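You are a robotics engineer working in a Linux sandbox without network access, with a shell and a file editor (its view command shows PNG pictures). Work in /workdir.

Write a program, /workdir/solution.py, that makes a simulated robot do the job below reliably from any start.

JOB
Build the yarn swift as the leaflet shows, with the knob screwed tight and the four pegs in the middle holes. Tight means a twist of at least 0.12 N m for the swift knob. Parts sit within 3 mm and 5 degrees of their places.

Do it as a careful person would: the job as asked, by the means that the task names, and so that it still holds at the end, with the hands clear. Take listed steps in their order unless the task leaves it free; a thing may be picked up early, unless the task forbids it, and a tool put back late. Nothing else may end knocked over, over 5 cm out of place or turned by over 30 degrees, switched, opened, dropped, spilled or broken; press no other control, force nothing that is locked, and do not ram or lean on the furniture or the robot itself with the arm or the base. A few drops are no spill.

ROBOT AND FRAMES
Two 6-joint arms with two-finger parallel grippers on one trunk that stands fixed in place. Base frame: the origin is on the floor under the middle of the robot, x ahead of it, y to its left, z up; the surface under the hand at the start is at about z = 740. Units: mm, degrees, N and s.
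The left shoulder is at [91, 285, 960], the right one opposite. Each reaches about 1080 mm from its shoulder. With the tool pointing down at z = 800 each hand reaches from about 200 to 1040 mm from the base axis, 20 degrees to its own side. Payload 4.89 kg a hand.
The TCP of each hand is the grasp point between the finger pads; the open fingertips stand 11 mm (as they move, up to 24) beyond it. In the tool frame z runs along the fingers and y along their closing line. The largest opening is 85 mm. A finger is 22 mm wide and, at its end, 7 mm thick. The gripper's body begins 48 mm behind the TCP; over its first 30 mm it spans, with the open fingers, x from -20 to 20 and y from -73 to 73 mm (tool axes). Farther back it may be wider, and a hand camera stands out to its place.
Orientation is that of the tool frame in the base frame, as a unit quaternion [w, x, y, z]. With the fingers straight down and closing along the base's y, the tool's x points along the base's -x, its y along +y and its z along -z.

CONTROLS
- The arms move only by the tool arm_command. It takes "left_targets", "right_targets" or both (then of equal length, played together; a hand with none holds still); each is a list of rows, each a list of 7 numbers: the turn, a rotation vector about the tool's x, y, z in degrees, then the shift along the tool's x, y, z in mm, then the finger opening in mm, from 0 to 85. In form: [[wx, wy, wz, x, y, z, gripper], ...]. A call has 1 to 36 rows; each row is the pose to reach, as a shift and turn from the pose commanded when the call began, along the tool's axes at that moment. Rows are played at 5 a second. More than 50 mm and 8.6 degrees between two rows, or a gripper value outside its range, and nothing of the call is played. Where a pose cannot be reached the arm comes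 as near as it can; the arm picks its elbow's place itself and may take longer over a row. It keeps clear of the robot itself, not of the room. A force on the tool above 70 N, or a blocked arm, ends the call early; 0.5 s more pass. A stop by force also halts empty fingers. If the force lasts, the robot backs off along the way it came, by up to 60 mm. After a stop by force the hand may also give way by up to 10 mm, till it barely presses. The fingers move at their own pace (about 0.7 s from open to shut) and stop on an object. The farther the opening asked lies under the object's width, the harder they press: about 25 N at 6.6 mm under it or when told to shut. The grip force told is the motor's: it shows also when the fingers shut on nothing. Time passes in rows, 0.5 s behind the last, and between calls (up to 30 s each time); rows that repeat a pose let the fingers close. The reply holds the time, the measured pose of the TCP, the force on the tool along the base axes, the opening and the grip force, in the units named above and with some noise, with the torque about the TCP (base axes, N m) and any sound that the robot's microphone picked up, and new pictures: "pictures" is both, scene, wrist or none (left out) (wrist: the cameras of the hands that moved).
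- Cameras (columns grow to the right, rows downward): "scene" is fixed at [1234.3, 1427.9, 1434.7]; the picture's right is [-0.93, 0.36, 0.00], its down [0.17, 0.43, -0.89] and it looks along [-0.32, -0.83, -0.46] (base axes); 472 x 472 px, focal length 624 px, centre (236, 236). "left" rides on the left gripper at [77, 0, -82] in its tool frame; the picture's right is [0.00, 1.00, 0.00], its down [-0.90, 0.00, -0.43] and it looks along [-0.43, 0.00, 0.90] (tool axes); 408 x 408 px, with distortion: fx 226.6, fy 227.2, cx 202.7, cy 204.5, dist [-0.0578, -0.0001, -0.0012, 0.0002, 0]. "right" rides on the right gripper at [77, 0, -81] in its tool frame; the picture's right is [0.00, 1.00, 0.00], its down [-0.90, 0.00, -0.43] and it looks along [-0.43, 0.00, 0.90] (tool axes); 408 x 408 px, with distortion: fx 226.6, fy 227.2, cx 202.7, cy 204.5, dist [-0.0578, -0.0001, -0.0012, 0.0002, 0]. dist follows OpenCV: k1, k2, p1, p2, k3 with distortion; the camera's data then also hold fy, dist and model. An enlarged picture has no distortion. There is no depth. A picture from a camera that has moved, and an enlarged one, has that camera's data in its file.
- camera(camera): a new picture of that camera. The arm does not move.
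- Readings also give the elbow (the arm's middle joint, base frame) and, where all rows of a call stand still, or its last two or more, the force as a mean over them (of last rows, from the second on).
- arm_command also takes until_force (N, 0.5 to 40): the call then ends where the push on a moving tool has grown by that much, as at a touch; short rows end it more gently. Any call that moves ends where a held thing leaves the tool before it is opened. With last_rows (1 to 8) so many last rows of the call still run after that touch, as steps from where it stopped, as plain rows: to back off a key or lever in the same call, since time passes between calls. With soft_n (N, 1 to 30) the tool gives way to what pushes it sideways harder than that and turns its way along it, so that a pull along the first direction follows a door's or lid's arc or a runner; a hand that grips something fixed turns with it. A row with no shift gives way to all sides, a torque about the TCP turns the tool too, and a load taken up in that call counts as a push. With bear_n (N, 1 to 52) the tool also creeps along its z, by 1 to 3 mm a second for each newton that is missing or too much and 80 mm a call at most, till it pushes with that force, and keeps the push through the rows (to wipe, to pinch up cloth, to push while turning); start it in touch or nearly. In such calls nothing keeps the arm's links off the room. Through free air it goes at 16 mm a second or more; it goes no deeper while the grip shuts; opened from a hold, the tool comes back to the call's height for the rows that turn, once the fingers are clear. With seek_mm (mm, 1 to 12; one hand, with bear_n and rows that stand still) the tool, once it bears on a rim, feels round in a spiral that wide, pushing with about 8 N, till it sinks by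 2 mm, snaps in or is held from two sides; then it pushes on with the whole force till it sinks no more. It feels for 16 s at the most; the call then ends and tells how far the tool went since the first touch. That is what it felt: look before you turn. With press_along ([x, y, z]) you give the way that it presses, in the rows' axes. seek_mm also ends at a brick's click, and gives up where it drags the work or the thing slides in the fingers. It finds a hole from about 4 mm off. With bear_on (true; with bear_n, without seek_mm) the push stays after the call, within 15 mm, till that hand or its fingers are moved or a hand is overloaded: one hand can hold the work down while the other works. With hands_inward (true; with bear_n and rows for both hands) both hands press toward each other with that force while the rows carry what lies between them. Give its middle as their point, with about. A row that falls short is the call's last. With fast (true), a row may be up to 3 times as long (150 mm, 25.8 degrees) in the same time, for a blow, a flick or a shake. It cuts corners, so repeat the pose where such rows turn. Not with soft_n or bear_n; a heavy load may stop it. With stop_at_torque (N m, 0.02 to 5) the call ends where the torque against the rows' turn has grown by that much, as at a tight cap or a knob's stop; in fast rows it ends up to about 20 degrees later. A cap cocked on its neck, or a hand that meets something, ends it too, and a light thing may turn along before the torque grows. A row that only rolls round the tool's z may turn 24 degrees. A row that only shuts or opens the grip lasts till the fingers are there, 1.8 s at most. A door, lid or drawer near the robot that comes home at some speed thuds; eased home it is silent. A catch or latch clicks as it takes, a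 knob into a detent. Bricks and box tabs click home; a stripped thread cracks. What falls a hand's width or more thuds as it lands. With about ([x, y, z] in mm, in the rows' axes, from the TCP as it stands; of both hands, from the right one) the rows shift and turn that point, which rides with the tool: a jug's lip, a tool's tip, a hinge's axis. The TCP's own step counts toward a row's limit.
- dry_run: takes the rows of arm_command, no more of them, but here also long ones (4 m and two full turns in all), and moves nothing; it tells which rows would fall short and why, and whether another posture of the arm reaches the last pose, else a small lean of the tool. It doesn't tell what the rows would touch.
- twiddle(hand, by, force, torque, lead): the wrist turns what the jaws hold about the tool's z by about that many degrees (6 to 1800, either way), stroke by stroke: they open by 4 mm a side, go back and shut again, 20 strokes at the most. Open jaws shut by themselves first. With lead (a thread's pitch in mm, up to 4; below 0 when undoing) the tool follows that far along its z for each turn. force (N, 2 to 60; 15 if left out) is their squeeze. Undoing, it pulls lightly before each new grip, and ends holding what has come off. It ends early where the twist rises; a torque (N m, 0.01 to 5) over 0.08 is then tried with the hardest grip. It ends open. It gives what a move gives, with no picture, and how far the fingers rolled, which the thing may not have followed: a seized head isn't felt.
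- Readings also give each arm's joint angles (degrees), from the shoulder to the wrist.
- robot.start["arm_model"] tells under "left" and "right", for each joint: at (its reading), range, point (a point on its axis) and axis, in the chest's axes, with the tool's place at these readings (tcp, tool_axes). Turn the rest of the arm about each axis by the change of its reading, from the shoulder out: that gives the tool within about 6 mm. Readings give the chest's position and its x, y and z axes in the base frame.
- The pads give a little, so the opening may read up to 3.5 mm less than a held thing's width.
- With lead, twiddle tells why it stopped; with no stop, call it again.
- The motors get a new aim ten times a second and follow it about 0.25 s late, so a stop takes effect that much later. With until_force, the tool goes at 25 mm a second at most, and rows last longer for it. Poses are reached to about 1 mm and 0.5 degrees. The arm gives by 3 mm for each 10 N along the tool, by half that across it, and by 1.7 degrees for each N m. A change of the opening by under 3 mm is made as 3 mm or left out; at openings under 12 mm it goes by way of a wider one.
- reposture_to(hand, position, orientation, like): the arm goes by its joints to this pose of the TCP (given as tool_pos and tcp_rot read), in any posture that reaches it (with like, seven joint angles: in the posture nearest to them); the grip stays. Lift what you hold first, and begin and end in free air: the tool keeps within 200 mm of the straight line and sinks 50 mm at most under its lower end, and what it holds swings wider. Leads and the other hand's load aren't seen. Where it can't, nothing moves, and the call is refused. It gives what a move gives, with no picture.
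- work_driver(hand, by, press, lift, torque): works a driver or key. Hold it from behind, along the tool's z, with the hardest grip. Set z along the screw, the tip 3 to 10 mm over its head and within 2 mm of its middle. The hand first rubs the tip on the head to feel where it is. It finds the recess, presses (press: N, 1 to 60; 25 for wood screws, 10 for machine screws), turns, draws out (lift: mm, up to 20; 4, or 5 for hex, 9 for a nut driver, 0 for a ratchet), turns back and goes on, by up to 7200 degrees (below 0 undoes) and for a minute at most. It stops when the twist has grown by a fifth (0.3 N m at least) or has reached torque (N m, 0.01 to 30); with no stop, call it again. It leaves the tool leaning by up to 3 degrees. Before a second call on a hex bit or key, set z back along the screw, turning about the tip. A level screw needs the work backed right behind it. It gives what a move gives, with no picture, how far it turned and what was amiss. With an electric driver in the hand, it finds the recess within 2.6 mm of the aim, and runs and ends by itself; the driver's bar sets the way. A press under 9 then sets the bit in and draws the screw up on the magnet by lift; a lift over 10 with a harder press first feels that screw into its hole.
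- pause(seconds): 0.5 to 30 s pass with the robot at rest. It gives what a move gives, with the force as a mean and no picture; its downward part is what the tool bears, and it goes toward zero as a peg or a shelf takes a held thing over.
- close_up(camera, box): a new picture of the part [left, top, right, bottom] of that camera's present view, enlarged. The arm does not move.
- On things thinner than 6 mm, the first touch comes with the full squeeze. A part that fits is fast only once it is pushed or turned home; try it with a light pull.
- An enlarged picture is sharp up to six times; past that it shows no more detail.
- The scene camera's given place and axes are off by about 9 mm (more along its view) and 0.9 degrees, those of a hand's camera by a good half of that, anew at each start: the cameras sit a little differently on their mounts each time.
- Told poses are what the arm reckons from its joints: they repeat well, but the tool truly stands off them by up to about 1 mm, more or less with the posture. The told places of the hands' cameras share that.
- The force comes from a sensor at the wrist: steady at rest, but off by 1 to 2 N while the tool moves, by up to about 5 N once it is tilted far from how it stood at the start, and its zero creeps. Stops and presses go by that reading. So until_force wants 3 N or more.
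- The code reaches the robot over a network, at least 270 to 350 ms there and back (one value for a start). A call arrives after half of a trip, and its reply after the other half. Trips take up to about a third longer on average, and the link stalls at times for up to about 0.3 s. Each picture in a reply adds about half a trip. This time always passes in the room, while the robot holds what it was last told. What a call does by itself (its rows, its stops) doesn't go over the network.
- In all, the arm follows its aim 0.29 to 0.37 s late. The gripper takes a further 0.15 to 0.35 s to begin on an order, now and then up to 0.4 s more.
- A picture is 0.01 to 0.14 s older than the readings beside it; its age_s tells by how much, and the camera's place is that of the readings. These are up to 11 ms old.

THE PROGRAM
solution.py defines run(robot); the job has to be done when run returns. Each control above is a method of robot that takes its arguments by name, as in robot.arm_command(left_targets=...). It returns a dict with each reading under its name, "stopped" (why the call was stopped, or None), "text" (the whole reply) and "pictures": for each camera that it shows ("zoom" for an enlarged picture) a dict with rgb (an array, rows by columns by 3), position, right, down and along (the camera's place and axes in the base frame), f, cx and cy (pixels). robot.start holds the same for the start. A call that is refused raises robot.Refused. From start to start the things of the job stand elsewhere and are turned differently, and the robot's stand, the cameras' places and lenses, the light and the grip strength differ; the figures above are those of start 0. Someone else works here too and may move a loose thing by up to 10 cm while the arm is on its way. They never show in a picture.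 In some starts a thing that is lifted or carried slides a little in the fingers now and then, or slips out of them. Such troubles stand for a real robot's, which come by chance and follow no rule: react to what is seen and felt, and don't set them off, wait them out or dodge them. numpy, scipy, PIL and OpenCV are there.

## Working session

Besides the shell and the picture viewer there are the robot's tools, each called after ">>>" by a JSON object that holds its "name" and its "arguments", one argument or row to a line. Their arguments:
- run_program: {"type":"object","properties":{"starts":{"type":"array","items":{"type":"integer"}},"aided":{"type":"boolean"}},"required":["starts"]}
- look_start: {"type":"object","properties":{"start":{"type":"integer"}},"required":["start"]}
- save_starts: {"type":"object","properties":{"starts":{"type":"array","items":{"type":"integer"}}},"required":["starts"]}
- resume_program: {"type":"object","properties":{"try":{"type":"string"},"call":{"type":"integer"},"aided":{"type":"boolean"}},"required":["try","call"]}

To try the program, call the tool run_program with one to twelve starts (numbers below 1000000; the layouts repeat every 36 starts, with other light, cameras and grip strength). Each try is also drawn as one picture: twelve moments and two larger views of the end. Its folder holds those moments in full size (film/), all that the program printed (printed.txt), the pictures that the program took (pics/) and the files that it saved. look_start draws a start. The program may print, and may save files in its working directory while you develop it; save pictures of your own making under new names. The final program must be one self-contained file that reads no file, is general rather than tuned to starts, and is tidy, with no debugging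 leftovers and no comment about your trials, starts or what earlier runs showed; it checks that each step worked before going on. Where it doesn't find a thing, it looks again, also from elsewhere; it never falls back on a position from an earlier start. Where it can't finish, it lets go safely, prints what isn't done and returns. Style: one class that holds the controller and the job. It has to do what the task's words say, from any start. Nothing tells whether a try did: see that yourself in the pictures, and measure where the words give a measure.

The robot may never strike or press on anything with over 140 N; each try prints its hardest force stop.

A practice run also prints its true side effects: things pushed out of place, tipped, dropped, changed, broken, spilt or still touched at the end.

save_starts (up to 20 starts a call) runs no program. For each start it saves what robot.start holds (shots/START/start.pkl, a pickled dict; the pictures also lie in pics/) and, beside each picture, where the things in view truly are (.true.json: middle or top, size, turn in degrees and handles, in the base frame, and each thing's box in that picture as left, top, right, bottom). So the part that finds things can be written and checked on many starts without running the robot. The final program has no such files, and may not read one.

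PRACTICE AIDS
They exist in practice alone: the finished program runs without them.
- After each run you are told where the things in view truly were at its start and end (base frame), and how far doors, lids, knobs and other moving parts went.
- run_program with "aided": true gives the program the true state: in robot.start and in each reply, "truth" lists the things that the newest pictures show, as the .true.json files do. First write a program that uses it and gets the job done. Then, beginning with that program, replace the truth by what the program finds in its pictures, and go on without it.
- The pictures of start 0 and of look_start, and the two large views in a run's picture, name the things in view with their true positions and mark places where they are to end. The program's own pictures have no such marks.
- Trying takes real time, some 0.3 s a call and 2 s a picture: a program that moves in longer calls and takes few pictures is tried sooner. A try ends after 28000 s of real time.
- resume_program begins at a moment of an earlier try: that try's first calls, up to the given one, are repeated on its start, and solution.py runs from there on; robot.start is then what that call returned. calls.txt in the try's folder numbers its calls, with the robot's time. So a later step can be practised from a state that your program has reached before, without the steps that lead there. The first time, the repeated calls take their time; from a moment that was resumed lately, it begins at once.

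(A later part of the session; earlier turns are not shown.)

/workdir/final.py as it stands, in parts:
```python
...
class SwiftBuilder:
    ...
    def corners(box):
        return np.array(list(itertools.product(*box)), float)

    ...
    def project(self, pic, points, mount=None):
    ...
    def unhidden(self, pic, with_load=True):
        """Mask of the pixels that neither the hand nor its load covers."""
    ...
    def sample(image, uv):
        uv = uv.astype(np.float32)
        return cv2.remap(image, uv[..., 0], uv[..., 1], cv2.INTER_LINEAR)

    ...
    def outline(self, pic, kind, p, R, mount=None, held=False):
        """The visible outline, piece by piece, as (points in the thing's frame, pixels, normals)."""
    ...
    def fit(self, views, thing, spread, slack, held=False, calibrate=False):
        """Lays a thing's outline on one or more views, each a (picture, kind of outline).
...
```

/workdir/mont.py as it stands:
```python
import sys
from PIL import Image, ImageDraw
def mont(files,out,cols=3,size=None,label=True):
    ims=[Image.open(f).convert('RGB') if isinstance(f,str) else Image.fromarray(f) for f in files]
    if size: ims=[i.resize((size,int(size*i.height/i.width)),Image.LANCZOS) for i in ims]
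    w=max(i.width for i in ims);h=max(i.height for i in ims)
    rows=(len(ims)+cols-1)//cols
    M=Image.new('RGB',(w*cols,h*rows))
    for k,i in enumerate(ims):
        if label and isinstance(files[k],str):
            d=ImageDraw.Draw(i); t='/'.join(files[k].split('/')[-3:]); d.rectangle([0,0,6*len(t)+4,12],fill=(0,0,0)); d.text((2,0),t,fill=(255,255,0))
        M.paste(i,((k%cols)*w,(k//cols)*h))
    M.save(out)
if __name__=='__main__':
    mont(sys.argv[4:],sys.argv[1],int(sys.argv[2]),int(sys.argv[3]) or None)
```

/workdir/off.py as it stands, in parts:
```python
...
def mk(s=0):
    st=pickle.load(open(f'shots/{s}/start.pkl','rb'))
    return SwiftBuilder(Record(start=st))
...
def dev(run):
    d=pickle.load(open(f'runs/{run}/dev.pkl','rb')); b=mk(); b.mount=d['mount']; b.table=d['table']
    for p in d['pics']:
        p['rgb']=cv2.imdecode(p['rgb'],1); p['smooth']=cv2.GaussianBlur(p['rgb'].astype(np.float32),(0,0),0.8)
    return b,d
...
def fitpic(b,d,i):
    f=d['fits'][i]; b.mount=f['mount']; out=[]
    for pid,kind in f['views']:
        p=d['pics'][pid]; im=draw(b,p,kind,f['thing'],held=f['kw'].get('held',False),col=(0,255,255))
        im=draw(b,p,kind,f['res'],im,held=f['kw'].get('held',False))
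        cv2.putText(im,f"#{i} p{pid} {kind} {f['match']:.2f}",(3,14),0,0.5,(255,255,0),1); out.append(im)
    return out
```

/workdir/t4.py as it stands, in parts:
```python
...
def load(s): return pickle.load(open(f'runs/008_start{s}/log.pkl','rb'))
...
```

View /workdir/tmp/m.png

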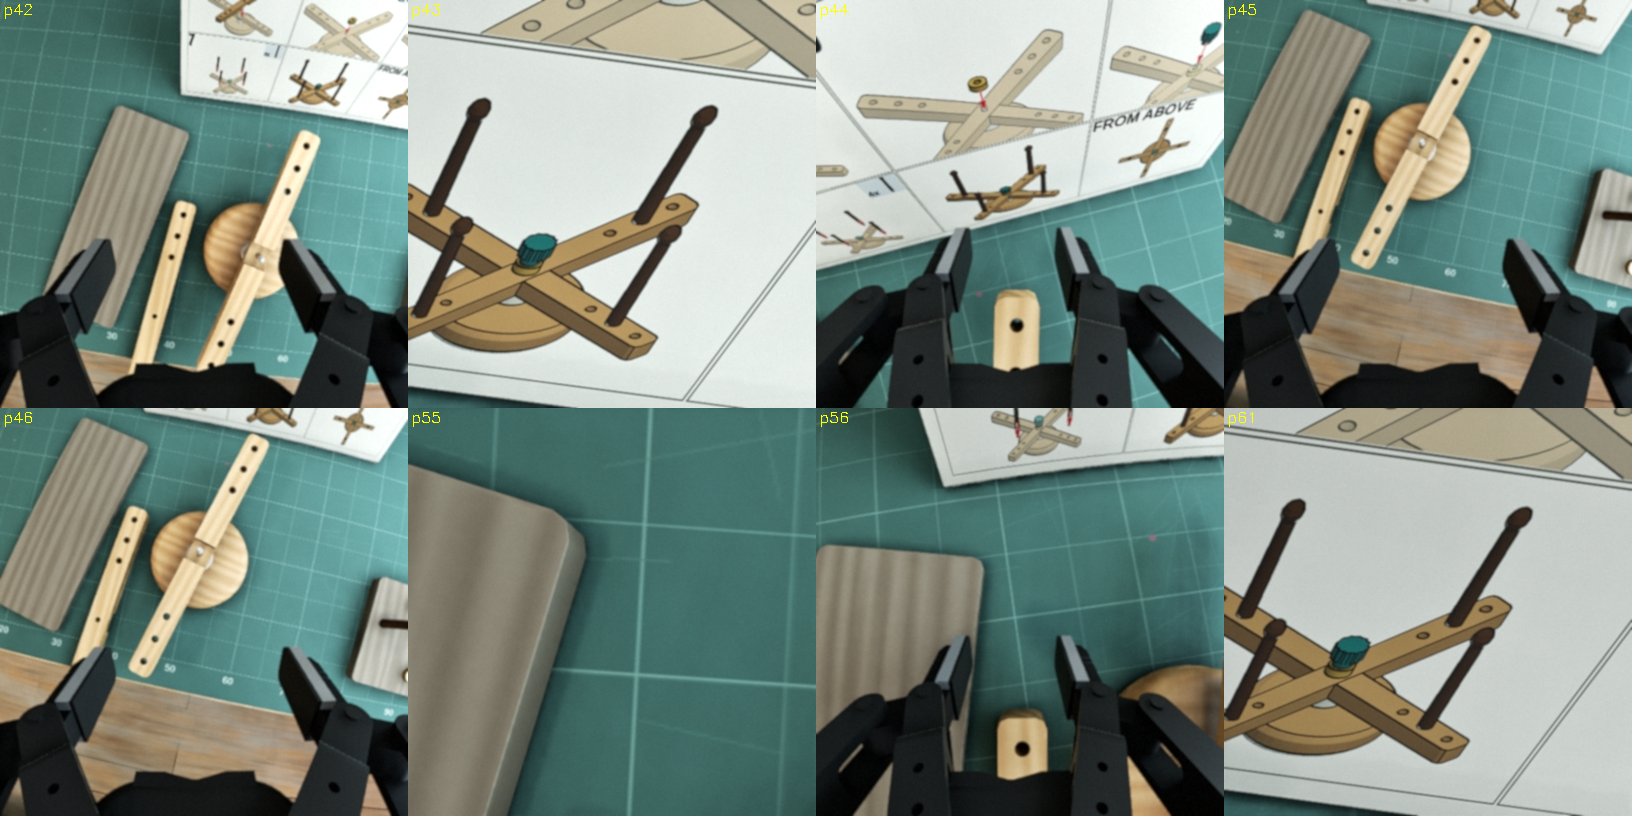

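```bash
cd /workdir && sed -n 288,358p src/b_sight.py; cat src/z_dev.py | head -120
```

```text
            length += np.linalg.norm(np.diff(uv, axis=0), axis=1).clip(0, 9)[hit[1:]].sum() / scale
        p, R, mount = state(x)
        match = min(np.mean(hit) if len(hit) >= 16 else 0 for hit in hits)
        return Record(kind=thing.kind, p=p, R=R, mount=mount, match=match, pieces=good, worth=match * length)

    # ------------------------------------------------------------------ finding things

    @staticmethod
    def disc_means(image, pitch, inner, outer, sectors=1):
        """Means of the image over the sectors of a ring round each pixel."""
        steps = np.arange(-int(outer / pitch) - 1, int(outer / pitch) + 2) * pitch
        x, y = np.meshgrid(steps, steps)
        inside = (np.hypot(x, y) >= inner) & (np.hypot(x, y) <= outer)
        sector = (np.arctan2(y, x) / (2 * np.pi) * sectors + 0.5) % sectors // 1
        kernels = [(inside & (sector == k)).astype(np.float32) for k in range(sectors)]
        return np.array([cv2.filter2D(image, -1, kernel / kernel.sum()) for kernel in kernels])

    @staticmethod
    def peaks(score, grid, apart, floor, count):
        rows, columns = np.nonzero((score == ndimage.maximum_filter(score, apart)) & (score > floor))
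        order = np.argsort(-score[rows, columns])[:count]
        return grid[rows[order], columns[order]]

    def round_spots(self, pic, kind, z, count):
        """Middles of the likeliest pale round patches of this part's size at height z."""
        radius = self.SIZE[kind][0] / 2
        pitch = radius / 7
        grid, colour, seen = self.plan_view(pic, z, pitch)
        colour = np.sqrt(colour + 10)
        inside = self.disc_means(colour, pitch, 0.55 * radius, 0.9 * radius, 8)
        around = self.disc_means(colour, pitch, 1.12 * radius, 1.45 * radius, 8)
        r, g, _ = np.moveaxis(inside ** 2, 3, 0)
        pale = (r > 0.88 * g) & (r > 100)
        score = np.sort(np.linalg.norm(around - inside, axis=3) * pale, 0)[2:5].mean(0)
        score -= 0.7 * np.linalg.norm(inside.std(0), axis=2) + (pale.sum(0) < 7) * 9
        if kind != 'base':
            bore = inside.mean(0) - self.disc_means(colour, pitch, 0, 3.5)[0]
            score += np.minimum(bore.mean(2), 3) * (score > 0)
        score *= self.disc_means(seen.astype(np.float32), pitch, 0, 1.3 * radius)[0] > 0.85
        return self.peaks(score, grid, 9, 0.5, count)

    def tinted_spots(self, pic, kind, z, count):
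        """Middles of the small patches at height z that stand out most by this part's colour, whatever their shape."""
        _, width, height = self.SIZE[kind]
        pitch = width / 14
        grid, colour, seen = self.plan_view(pic, z, pitch)
        r, g, b = np.moveaxis(np.sqrt(colour + 10), 2, 0)
        tint = {'knob': (g + b) / 2 - r, 'collar': g - b, 'bush': np.minimum(r, b) - 10}[kind]
        around = np.sort(self.disc_means(tint, pitch, 0.65 * width, 0.9 * width, 8), 0)[-2]
        score = self.disc_means(tint, pitch, 0, 0.6 * height)[0] - np.maximum(around, 1)
        score *= self.disc_means(seen.astype(np.float32), pitch, 0, 0.65 * width)[0] > 0.85
        return self.peaks(score, grid, 13, 0.75, count)

    def spot_base(self, pic):
        """The base, as far from the camera as its size in the picture suggests; or None."""
        for spot in self.round_spots(pic, 'base', self.table + 28, 3):
            fits = []
            for higher in (0, 7, -7, 14, -14, 21, -21, 28, -28):
                guess = self.thing('base', self.at_height(pic, spot, spot[2] + higher) - 28 * UP)
                fits.append(self.fit([(pic, 'base')], guess, (20, 20, 8, 0, 0, 0), 15))
                if fits[-1].match > 0.8:
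                    break
            base = max(fits, key=lambda fit: fit.match)
            if base.match > 0.55 and abs(base.p[2] - self.table) < 40:
                return base
        return None

    def spot_discs(self, pic, kind):
        """Bushes, collars or knobs that the picture seems to show lying flat, the likeliest first."""
        height, found = self.SIZE[kind][2], []
        spots = self.tinted_spots if kind == 'knob' else self.round_spots

import pickle, traceback, sys, copy, os, json, time
CFG=__CFG__
STATE=('opening','mount','table','base','held','taken_at','loose','pegs','built','seated','leaflet')
class Dev(SwiftBuilder):
    def __init__(self, robot):
        me=self; me.ncall=0
        class Spy:
            Refused=robot.Refused; start=robot.start
            def __getattr__(s,n):
                f=getattr(robot,n)
                def g(**k):
                    r=f(**k); me.ncall+=1
                    if n=='arm_command' and 'right_targets' in k: me.reading=r; me.say('right',r['right_tool_pos'],r['right_joint angles'],r['right_finger_gap'],r['right_force'],r['stopped'] or '')
                    if n in('twiddle','pause'):
                        me.reading=r; me.say(n,r['left_tool_pos'],r['left_finger_gap'],r['stopped'],[l[:200] for l in r['text'].split('\n') if l and not l.startswith(('left','right','time','chest','stopped'))])
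                    return r
                return g
        if CFG.get('resume'):
            robot.start.setdefault('arm_model',{'left':{'point':[[0,0,0]]}})
        super().__init__(Spy()); self.pics=[]; self.fits=[]; self.snaps=[]; self.out=open('dev.txt','w')
        self.rng=np.random.default_rng(int(robot.start['pictures']['left']['rgb'].sum())+CFG.get('seed',0) if not CFG.get('resume') else CFG.get('seed',0))
        self.faults=dict(CFG.get('faults',{})); self.skip=0
        if CFG.get('resume'):
            self.shoulder=CFG['shoulder']; self.__dict__.update(CFG['state']); self.skip=CFG['step']
    def say(self,*a):
        print('%6.1f'%self.reading['time'],*a,file=self.out); self.out.flush()
    def prepared(self,pic):
        p=super().prepared(pic); p['id']=len(self.pics); f=sys._getframe(2); names=[]
        while f and len(names)<3: names.append(f.f_code.co_name); f=f.f_back
        p['who']='<'.join(names); p['t']=self.reading['time']; self.pics.append({k:v for k,v in p.items() if k!='smooth'}); return p
    def fit(self,views,thing,spread,slack,**kw):
        r=super().fit(views,thing,spread,slack,**kw); f=sys._getframe(1); who=f.f_code.co_name
        if who in('<listcomp>','<genexpr>'): who=f.f_back.f_code.co_name
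        self.fits.append(dict(who=who,views=[(p['id'],k) for p,k in views],thing=self.thing(thing.kind,thing.p,thing.R),spread=spread,slack=slack,kw=kw,res=self.thing(r.kind,r.p,r.R),match=r.match,mount=self.mount.copy(),table=self.table))
        if not who.startswith(('spot_','trial','range_peg','fit_fallen_')): self.say('fit#%d'%(len(self.fits)-1),who,[(p['id'],k) for p,k in views][:2],'m%.2f n%d'%(r.match,r.pieces),r.p.round(1),'d',(thing.R.T@(r.p-thing.p)).round(1),Rotation.from_matrix(thing.R.T@r.R).as_rotvec(degrees=True).round(1))
        return r
    def check_peg(self,pic):
        a=self.in_hand(); n=len(self.fits); ok=super().check_peg(pic); b=self.in_hand()
        self.say('check_peg',pic['id'],ok,len(self.fits)-n,'m%.2f'%max(f['match'] for f in self.fits[n:]),(b.p-a.p).round(1),Rotation.from_matrix(a.R.T@b.R).as_rotvec(degrees=True).round(1)); return ok
    def site_cost(self,c):
        r=super().site_cost(c)
        if c is self.base.p: self.say('site_cost',round(r,1),c.round())
        return r
    def take(self,thing,p,a,**k):
        super().take(thing,p,a,**k); self.fuse=None
        if self.faults.get(thing.kind,0)>0 and self.rng.random()<CFG.get('p',1):
            self.faults[thing.kind]-=1; self.fuse=int(self.rng.integers(*CFG.get('rows',(2,34))))
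    def command(self,rows,**o):
        if self.held and getattr(self,'fuse',None) is not None and not o:
            if self.fuse<len(rows):
                t=[[*map(float,r),0.] for r in rows[:self.fuse+1]]; w=self.gap()+5
                t+=[t[-1][:6]+[w]]*4
                self.reading=self.robot.arm_command(left_targets=t); self.say('FAULT drop',self.held.kind,self.in_hand().p.round()); self.fuse=None
                rows=np.zeros((3,6))
            else: self.fuse-=len(rows)
        try: return super().command(rows,**o)
        finally:
            r=self.reading; f=sys._getframe(1); names=[]
            while f and len(names)<4:
                if f.f_code.co_name not in('move','lift','<lambda>','st','attempt'): names.append(f.f_code.co_name)
                f=f.f_back
            extra=[l[:110] for l in r['text'].split('\n') if l and not l.startswith(('left_','right_','time','chest','left joints allow','right joints allow')) and 'as was asked' not in l]
            self.say('cmd','<'.join(names[:3]),r['left_tool_pos'],self.attitude().round(0),'g',r['left_finger_gap'],'F',r['left_force'],{k:v for k,v in o.items() if k not in('press_along','about')} or '','TOUCH' if r['stopped'] else '',('load %s'%self.in_hand().p.round(1)) if self.held else '',extra or '')
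    def fetch_disc(self,kind):
        plant=CFG.get('plant',{}).pop(kind,None)
        if plant is not None:
            plant=plant[int(self.rng.integers(len(plant)))]
            super().fetch_disc(kind)
            P=np.array([p.p for p in self.pegs]); home=self.taken_at[0]; m=P.mean(0)
            a,b=max(itertools.combinations(P,2),key=lambda ab:np.linalg.norm(ab[0]-ab[1]))
            yaw=self.bearing(a-b)-np.degrees(np.arctan2(45,138)); R=self.turned(yaw)
            if (R.T@(home-m))[1]>0: yaw+=180; R=self.turned(yaw)
            at=lambda x,y: np.r_[(m+R@[x,y-37.5,0])[:2],self.table+20]
            x,y=plant; self.say('PLANT',kind,plant,at(x,y).round()); print('plant',kind,plant,file=sys.stdout)
            x0=-48 if kind=='bush' else min(x,10)
            p0,a0=self.taken_at; was=p0+self.axes(a0)@self.held.p
            offers=[(0,p0+(at(x0,-50)-was)*[1,1,0],(w,0,a0[2])) for w in range(0,360,10)]
            self.put_down(*self.best_pose(offers,self.gap()+14,self.obstacles(),45))
            d,_=self.find_disc(kind); way=(at(x,y)-d.p)*[1,1,0]; att=(self.bearing(-way),0,50)
            p=d.p+self.SIZE[kind][2]*UP-self.axes(att)@(-11,0,self.fingertip(0)); att=self.posture(p,att)
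            if att is None: print('cannot plant',file=sys.stdout)
            else:
                self.reach_in(p,att)
                self.move(self.pose()[0]+way,pace=3,bear_n=4,press_along=[float(v) for v in -self.pose()[1][2]])
                self.lift(45,pace=6,until_force=10)
        super().fetch_disc(kind)
    def attempt(self,name,step):
        self.nstep=getattr(self,'nstep',-1)+1
        if self.nstep<self.skip or (self.nstep>CFG.get('last',99) and name!='hands clear'): return True
        self.say('=====',name); first=[CFG.get('resume') and self.nstep==self.skip and CFG['again']]
        def st(again):
            again=again or first[0]
            self.snaps.append(dict(step=self.nstep,again=again,t=self.reading['time'],call=self.ncall,state=copy.deepcopy({k:getattr(self,k) for k in STATE})))
            try: step(again)
            except Exception as e: self.say('!!!!!',repr(e)); raise
        return super().attempt(name,st)
def run(robot):
    if CFG.get('resume'): CFG.update(pickle.loads(bytes.fromhex(CFG['resume'])))
    b=Dev(robot); import builtins; real=builtins.print
    globals()['print']=lambda *a,**k: None if (not k and str(a[0]).startswith('done')) else real(*a,**k)
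    try: b.build()
    except Exception: real(traceback.format_exc()[-400:])
    finally:
        for p in b.pics:
            p['rgb']=cv2.imencode('.png',np.ascontiguousarray(p['rgb']))[1]
        pickle.dump(dict(pics=b.pics,fits=b.fits,mount=b.mount,table=b.table,snaps=b.snaps,shoulder=b.shoulder),open('dev.pkl','wb'))
```

```bash
cd /workdir && export OMP_NUM_THREADS=1 OPENBLAS_NUM_THREADS=1 && cat > t72.py <<'P'
from off import *
import glob,os
rows=[]
for r in sorted(glob.glob('runs/0[456]*_*')):
    if not os.path.exists(r+'/dev.pkl'): continue
    d=pickle.load(open(r+'/dev.pkl','rb')); b=mk(); b.table=d['table']
    cache={}
    for i,f in enumerate(d['fits']):
        if f['who']!='spot_arms' or f['match']<=0.7: continue
        pid=f['views'][0][0]; p=d['pics'][pid]; b.mount=f['mount']
        if pid not in cache:
            rgb=cv2.imdecode(p['rgb'],1); cache[pid]=dict(p,rgb=rgb,smooth=cv2.GaussianBlur(rgb.astype(np.float32),(0,0),0.8))
        p=cache[pid]; arm=f['res']
        n=len(b.outline(p,'arm',arm.p,arm.R))
        if n<4: continue
        uv=b.project(p,arm.p+b.corners([np.arange(-180,181,6),(-9,9),[18]])@arm.R.T)[None]
        c=b.sample(p['smooth'],uv)[0][b.sample(b.unhidden(p),uv)[0]>0]
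        q=c[:,2]/(c[:,0]+1)
        rows.append((r[5:],i,pid,n,len(q),*np.quantile(q,[.25,.5,.75,.85,.95]),*[(q<t).mean() for t in (.85,.9,.95)],(abs(q-np.quantile(q,.25))<0.15).mean(),arm.p.round()))
pickle.dump(rows,open('tmp/t72.pkl','wb'))
print(len(rows))
A=np.array([r[5:14] for r in rows],float)
print(np.quantile(A,[0,.01,.05,.5,.95,.99,1],axis=0).round(2))
for r in sorted(rows,key=lambda r:r[13])[:45]: print(r[:5],np.round(r[5:14],2),r[14])
P
timeout 560 python3 t72.py
```

```text
2630
[[0.54 0.58 0.61 0.61 0.62 0.   0.   0.   0.32]
 [0.57 0.61 0.63 0.64 0.65 0.02 0.08 0.32 0.5 ]
 [0.61 0.64 0.66 0.67 0.68 0.42 0.72 0.91 0.86]
 [0.71 0.74 0.77 0.78 0.79 1.   1.   1.   1.  ]
 [0.82 0.86 0.91 0.92 1.52 1.   1.   1.   1.  ]
 [0.93 0.99 1.04 1.04 2.29 1.   1.   1.   1.  ]
 [1.02 1.04 1.55 1.56 3.16 1.   1.   1.   1.  ]]
('052_start117', 189, 37, 6, 122) [0.71 0.92 1.41 1.41 1.43 0.32 0.34 0.54 0.32] [973. 405. 745.]
('062_start189', 165, 34, 6, 122) [0.75 1.   1.55 1.56 1.57 0.31 0.32 0.34 0.32] [989. 418. 739.]
('062_start189', 168, 34, 6, 122) [0.75 1.   1.55 1.56 1.57 0.31 0.32 0.34 0.32] [989. 418. 738.]
('046_start81', 124, 33, 6, 122) [0.78 1.   1.37 1.38 1.39 0.32 0.33 0.34 0.33] [968. 406. 746.]
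('046_start81', 129, 33, 6, 122) [0.78 1.   1.37 1.38 1.39 0.32 0.33 0.34 0.33] [968. 406. 746.]
('052_start117', 196, 41, 6, 122) [0.7  0.92 1.41 1.41 1.42 0.33 0.34 0.55 0.33] [973. 405. 746.]
('062_start189', 479, 109, 5, 116) [0.71 1.   1.54 1.56 1.57 0.36 0.39 0.42 0.37] [989. 422. 730.]
('062_start189', 481, 109, 5, 116) [0.71 1.   1.54 1.56 1.57 0.35 0.39 0.44 0.37] [989. 422. 730.]
('062_start189', 319, 72, 5, 115) [0.71 1.   1.55 1.56 1.58 0.36 0.39 0.43 0.37] [989. 422. 730.]
('062_start189', 240, 54, 5, 114) [0.71 1.01 1.54 1.55 1.57 0.37 0.4  0.43 0.38] [989. 421. 730.]
('062_start189', 242, 54, 5, 114) [0.71 1.01 1.54 1.55 1.57 0.37 0.39 0.43 0.38] [989. 421. 730.]
('061_start127', 214, 38, 5, 110) [0.74 0.98 1.49 1.5  1.5  0.36 0.39 0.4  0.38] [1094.  290.  728.]
('062_start189', 321, 72, 5, 115) [0.71 1.   1.55 1.56 1.58 0.36 0.39 0.43 0.38] [989. 422. 730.]
('062_start189', 396, 91, 5, 115) [0.71 1.   1.54 1.55 1.57 0.36 0.39 0.43 0.38] [989. 422. 729.]
('062_start189', 398, 91, 5, 115) [0.71 1.   1.54 1.55 1.57 0.36 0.39 0.43 0.38] [989. 422. 730.]
('052_start121', 569, 108, 6, 122) [0.74 0.95 1.04 1.04 1.5  0.48 0.48 0.5  0.42] [817. 294. 784.]
('040_start75', 2584, 224, 6, 122) [0.68 0.83 0.91 0.93 1.39 0.51 0.57 0.93 0.45] [839. 234. 786.]
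('040_start75', 2144, 200, 6, 122) [0.68 0.79 0.88 0.89 1.49 0.54 0.89 0.93 0.47] [839. 234. 786.]
('040_start73', 156, 45, 6, 122) [0.77 0.94 0.97 0.98 0.99 0.34 0.43 0.61 0.48] [869. 261. 784.]
('040_start75', 340, 95, 6, 122) [0.68 0.79 0.87 0.88 1.51 0.55 0.92 0.93 0.48] [839. 234. 785.]
('040_start75', 1279, 158, 6, 122) [0.68 0.8  0.88 0.89 1.51 0.54 0.9  0.93 0.48] [839. 234. 785.]
('052_start121', 239, 64, 6, 122) [0.75 0.93 1.04 1.04 1.49 0.48 0.48 0.51 0.48] [817. 294. 785.]
('052_start120', 771, 130, 6, 122) [0.62 0.73 0.79 0.8  1.5  0.93 0.93 0.93 0.48] [813. 419. 785.]
('052_start121', 226, 57, 6, 122) [0.77 0.95 1.04 1.04 1.5  0.48 0.48 0.5  0.48] [817. 293. 784.]
('040_start75', 842, 135, 6, 122) [0.68 0.78 0.84 0.86 1.53 0.8  0.93 0.93 0.49] [839. 234. 785.]
('052_start120', 878, 170, 6, 122) [0.62 0.73 0.79 0.8  1.51 0.93 0.93 0.93 0.49] [813. 419. 785.]
('061_start163', 220, 41, 4, 99) [0.56 0.72 0.77 0.81 1.43 0.85 0.86 0.86 0.49] [652. 400. 780.]
('040_start73', 240, 61, 6, 122) [0.76 0.88 0.97 0.99 1.   0.44 0.55 0.6  0.5 ] [868. 262. 784.]
('061_start163', 221, 41, 4, 99) [0.56 0.69 0.77 0.8  1.43 0.86 0.86 0.87 0.51] [652. 400. 780.]
('040_start75', 2933, 246, 6, 122) [0.68 0.78 0.84 0.85 1.4  0.82 0.93 0.93 0.51] [839. 234. 786.]
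('052_start121', 227, 57, 6, 122) [0.83 0.97 1.04 1.04 1.04 0.28 0.35 0.47 0.51] [817. 293. 784.]
('040_start73', 181, 50, 6, 122) [0.73 0.85 0.94 0.97 0.99 0.52 0.59 0.8  0.52] [869. 262. 784.]
('040_start75', 404, 112, 6, 122) [0.68 0.78 0.85 0.86 1.43 0.77 0.93 0.93 0.52] [839. 234. 786.]
('040_start73', 371, 91, 6, 122) [0.8  0.94 0.99 1.   1.34 0.3  0.39 0.54 0.53] [868. 262. 784.]
('052_start121', 141, 30, 6, 122) [0.74 0.77 1.04 1.04 1.04 0.55 0.56 0.57 0.54] [817. 294. 784.]
('052_start121', 150, 36, 6, 122) [0.81 0.93 1.03 1.04 1.04 0.31 0.41 0.53 0.54] [817. 293. 784.]
('052_start121', 855, 141, 6, 122) [0.72 0.77 1.03 1.04 1.06 0.61 0.63 0.66 0.54] [818. 294. 783.]
('052_start121', 568, 108, 6, 122) [0.83 0.94 1.03 1.04 1.04 0.29 0.36 0.52 0.55] [817. 294. 784.]
('062_start189', 253, 60, 4, 103) [0.81 0.84 1.   1.   1.52 0.53 0.56 0.61 0.55] [952. 209. 784.]
('062_start189', 258, 60, 4, 103) [0.81 0.84 1.   1.   1.52 0.53 0.57 0.61 0.55] [952. 209. 785.]
('046_start81', 140, 41, 4, 99) [0.79 0.81 1.   1.01 1.4  0.57 0.62 0.63 0.56] [953. 212. 786.]
('046_start81', 150, 41, 4, 99) [0.79 0.81 1.   1.01 1.41 0.57 0.62 0.62 0.56] [953. 212. 786.]
('062_start189', 175, 42, 5, 106) [0.83 0.86 1.   1.   1.5  0.46 0.58 0.58 0.56] [952. 215. 792.]
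('062_start189', 179, 42, 5, 106) [0.83 0.86 1.   1.   1.49 0.46 0.58 0.58 0.56] [953. 215. 792.]
('052_start121', 240, 64, 6, 122) [0.84 0.96 1.03 1.04 1.04 0.27 0.37 0.49 0.56] [817. 293. 785.]
```

```bash
cd /workdir && export OMP_NUM_THREADS=1 OPENBLAS_NUM_THREADS=1 && cat > t73.py <<'P'
from off import *
ims=[]
for run,fs in (('062_start189',(165,175,240,253)),('052_start117',(189,)),('046_start81',(124,140)),('061_start127',(214,)),('061_start163',(220,))):
    b,d=dev(run)
    for i in fs:
        ims+=fitpic(b,d,i); f=d['fits'][i]; p=d['pics'][f['views'][0][0]]
        r=b.fit([(p,'arm')],f['thing'],f['spread'],f['slack']); print(run,i,r.match,r.pieces)
mont(ims,'tmp/m.png',3,size=560)
P
python3 t73.py
```

```text
062_start189 165 0.7291666666666666 5
062_start189 175 0.7155963302752294 4
062_start189 240 0.8166666666666667 4
062_start189 253 0.9791666666666666 4
052_start117 189 0.7083333333333334 3
046_start81 124 0.7291666666666666 4
046_start81 140 0.84375 4
061_start127 214 0.8333333333333334 4
061_start163 220 0.8541666666666666 3
```

View /workdir/tmp/m.png

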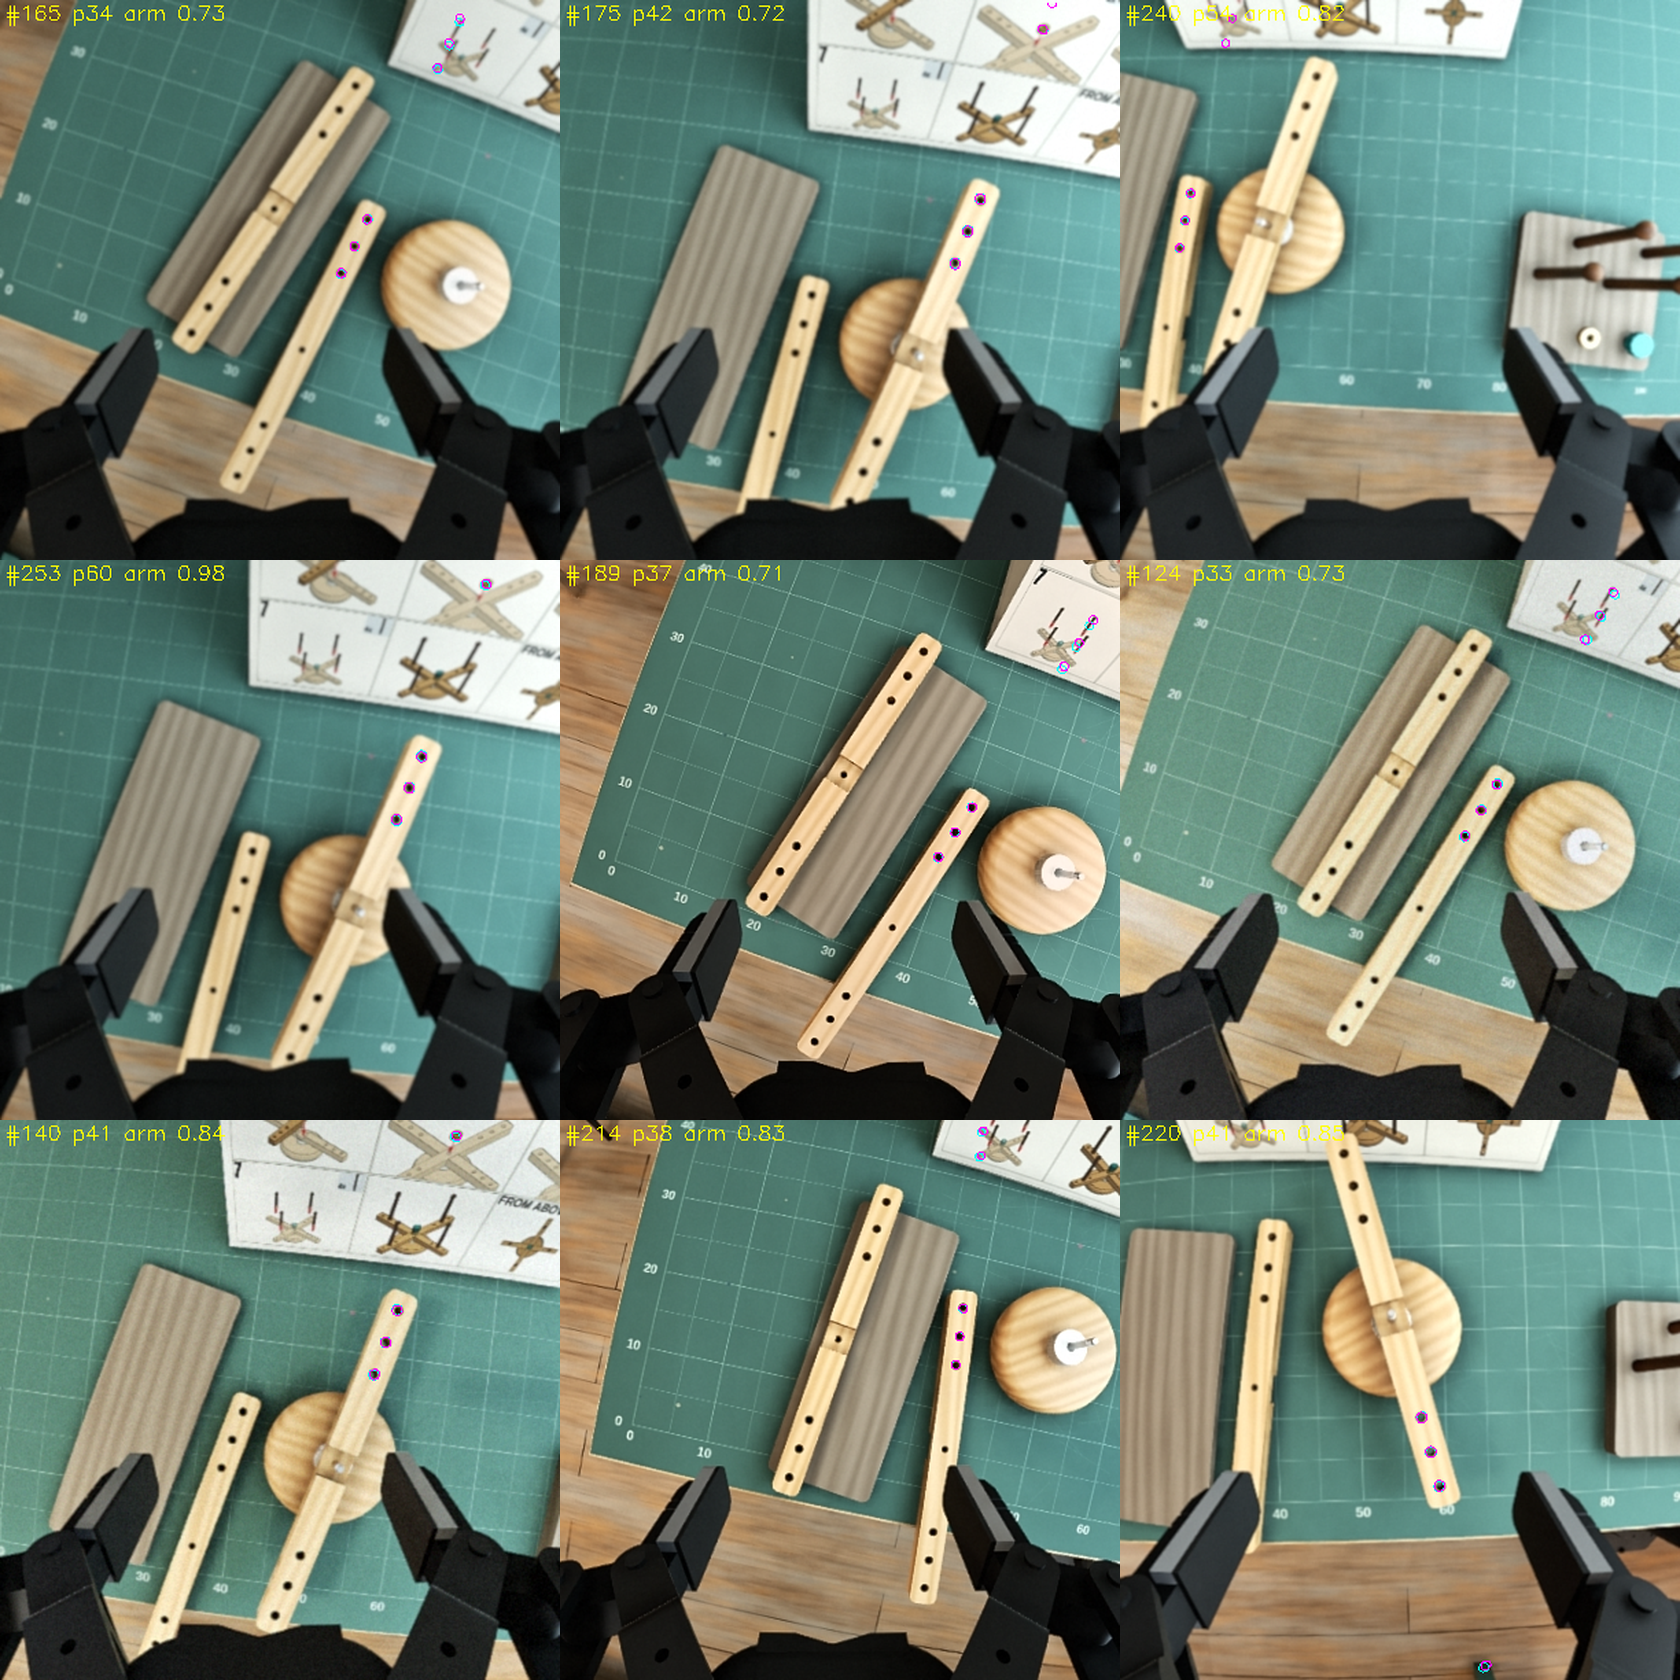

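```bash
cd /workdir && export OMP_NUM_THREADS=1 OPENBLAS_NUM_THREADS=1 && cat > t74.py <<'P'
from off import *
import glob,os
rows=[]
for r in sorted(glob.glob('runs/0[3456]*_*')):
    if not os.path.exists(r+'/dev.pkl'): continue
    d=pickle.load(open(r+'/dev.pkl','rb')); b=mk(); b.table=d['table']
    cache={}
    for i,f in enumerate(d['fits']):
        if f['who']!='spot_arms' or f['match']<=0.7: continue
        pid=f['views'][0][0]; p=d['pics'][pid]; b.mount=f['mount']
        if pid not in cache:
            rgb=cv2.imdecode(p['rgb'],1); cache[pid]=dict(p,rgb=rgb,smooth=cv2.GaussianBlur(rgb.astype(np.float32),(0,0),0.8))
        p=cache[pid]; arm=f['res']
        if len(b.outline(p,'arm',arm.p,arm.R))<4: continue
        out=[]
        for side in (1,-1):
            uv=b.project(p,arm.p+(b.corners([side*np.array([68,89,181,204]),(-9,0,9),[18]])@arm.R.T).reshape(4,3,3))
            c=b.sample(p['smooth'],uv); s=b.sample(b.unhidden(p),uv)
            inner,outer=np.median(np.linalg.norm(c[::2]-c[1::2],axis=2)*s[::2]*s[1::2],1)
            green=(c[0,:,1]>1.07*c[0,:,0]+3).all()
            out.append((inner-2*outer,inner,outer,green))
        rows.append((r[5:],i,pid,max(out),arm.p.round()))
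pickle.dump(rows,open('tmp/t74.pkl','wb'))
print(len(rows))
print(np.quantile([r[3][0] for r in rows],[0,.05,.5,.9,.95,.98,.99,1]).round(1))
seen=set()
for r in sorted(rows,key=lambda r:-r[3][0])[:90]:
    if (r[0],r[2]) in seen: continue
    seen.add((r[0],r[2])); print(r[:3],np.round(r[3],0),r[4])
P
timeout 560 python3 t74.py
```

```text
3315
[-559.5 -400.5 -176.9    5.     6.3    8.8  145.9  220.5]
('062_start189', 479, 109) [220. 225.   2.   1.] [989. 422. 730.]
('062_start189', 396, 91) [219. 226.   3.   1.] [989. 422. 729.]
('062_start189', 242, 54) [219. 228.   4.   1.] [989. 421. 730.]
('034_start45', 132, 33) [202. 211.   5.   1.] [970. 405. 748.]
('062_start189', 319, 72) [201. 206.   2.   1.] [989. 422. 730.]
('061_start127', 214, 38) [199. 199.   0.   1.] [1094.  290.  728.]
('062_start189', 165, 34) [189. 193.   2.   1.] [989. 418. 739.]
('062_start189', 179, 42) [188. 190.   1.   1.] [953. 215. 792.]
('052_start117', 189, 37) [186. 201.   7.   1.] [973. 405. 745.]
('052_start117', 196, 41) [184. 194.   5.   1.] [973. 405. 746.]
('061_start163', 220, 41) [181. 186.   3.   1.] [652. 400. 780.]
('062_start189', 334, 78) [179. 189.   5.   1.] [952. 215. 792.]
('062_start189', 252, 60) [178. 187.   5.   1.] [952. 215. 792.]
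('062_start189', 408, 97) [174. 182.   4.   1.] [952. 215. 792.]
('046_start81', 129, 33) [170. 177.   3.   1.] [968. 406. 746.]
('046_start81', 139, 41) [165. 177.   6.   1.] [953. 216. 792.]
('037_start49', 1620, 180) [55. 62.  3.  0.] [791. 271. 785.]
('037_start49', 695, 81) [51. 59.  4.  0.] [791. 271. 785.]
('037_start49', 1384, 155) [45. 57.  6.  0.] [791. 271. 785.]
('046_start79', 154, 51) [28. 28.  0.  0.] [820. 270. 748.]
('060_start155', 117, 2) [19. 19.  0.  0.] [1061.  454.  746.]
('036_start49', 216, 57) [17. 28.  5.  0.] [791. 271. 785.]
('049_start112', 321, 53) [16. 16.  0.  0.] [833. 256. 785.]
('052_start122', 305, 79) [14. 14.  0.  0.] [823. 282. 785.]
('052_start122', 248, 64) [14. 14.  0.  0.] [823. 283. 784.]
('040_start74', 338, 91) [14. 14.  0.  0.] [965. 376. 785.]
('049_start112', 236, 35) [13. 13.  0.  0.] [833. 256. 786.]
('048_start112', 114, 2) [13. 13.  0.  0.] [1110.  540.  746.]
('049_start112', 408, 71) [12. 12.  0.  0.] [833. 256. 786.]
('049_start112', 366, 62) [12. 12.  0.  0.] [833. 256. 785.]
('049_start112', 450, 80) [12. 12.  0.  0.] [833. 256. 785.]
('049_start112', 197, 27) [11. 11.  0.  0.] [833. 256. 785.]
('048_start114', 111, 2) [11. 11.  0.  0.] [1073.  489.  746.]
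('046_start79', 232, 76) [10. 10.  0.  0.] [819. 272. 748.]
('036_start50', 95, 2) [10. 10.  0.  0.] [1033.  439.  749.]
('049_start112', 281, 44) [10. 10.  0.  0.] [833. 256. 785.]
('061_start127', 228, 50) [9. 9. 0. 0.] [916. 292. 785.]
('040_start54', 401, 205) [9. 9. 0. 0.] [1048.  447.  746.]
('046_start81', 108, 24) [9. 9. 0. 0.] [1018.  611.  747.]
('052_start121', 133, 24) [9. 9. 0. 0.] [1040.  549.  747.]
('043_start54', 297, 126) [9. 9. 0. 0.] [1048.  447.  747.]
('044_start54', 5, 3) [9. 9. 0. 0.] [1049.  447.  748.]
('062_start181', 158, 42) [9. 9. 0. 0.] [864. 262. 786.]
('046_start78', 150, 51) [9. 9. 0. 0.] [919. 307. 784.]
('046_start82', 156, 40) [9. 9. 0. 0.] [808. 306. 787.]
('047_start90', 109, 2) [8. 8. 0. 0.] [1089.  502.  746.]
('040_start54', 361, 176) [8. 8. 0. 0.] [1048.  446.  745.]
('044_start54', 93, 55) [8. 8. 0. 0.] [1049.  447.  748.]
('061_start127', 102, 2) [8. 8. 0. 0.] [1069.  506.  749.]
('040_start53', 158, 38) [8. 8. 0. 0.] [956. 611. 748.]
('059_start149', 122, 2) [8. 8. 0. 0.] [1048.  495.  748.]
('049_start112', 494, 89) [8. 8. 0. 0.] [833. 256. 785.]
('052_start119', 109, 2) [8. 8. 0. 0.] [1115.  499.  748.]
('047_start85', 103, 2) [8. 8. 0. 0.] [1040.  549.  746.]
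('056_start127', 90, 2) [8. 8. 0. 0.] [1069.  506.  748.]
('048_start114', 167, 43) [8. 8. 0. 0.] [776. 401. 740.]
('032_start40', 107, 2) [8. 8. 0. 0.] [1069.  485.  748.]
('040_start54', 322, 145) [8. 8. 0. 0.] [804. 150. 736.]
('040_start53', 265, 73) [8. 8. 0. 0.] [833. 410. 784.]
('032_start15', 172, 44) [8. 8. 0. 0.] [984. 422. 739.]
```

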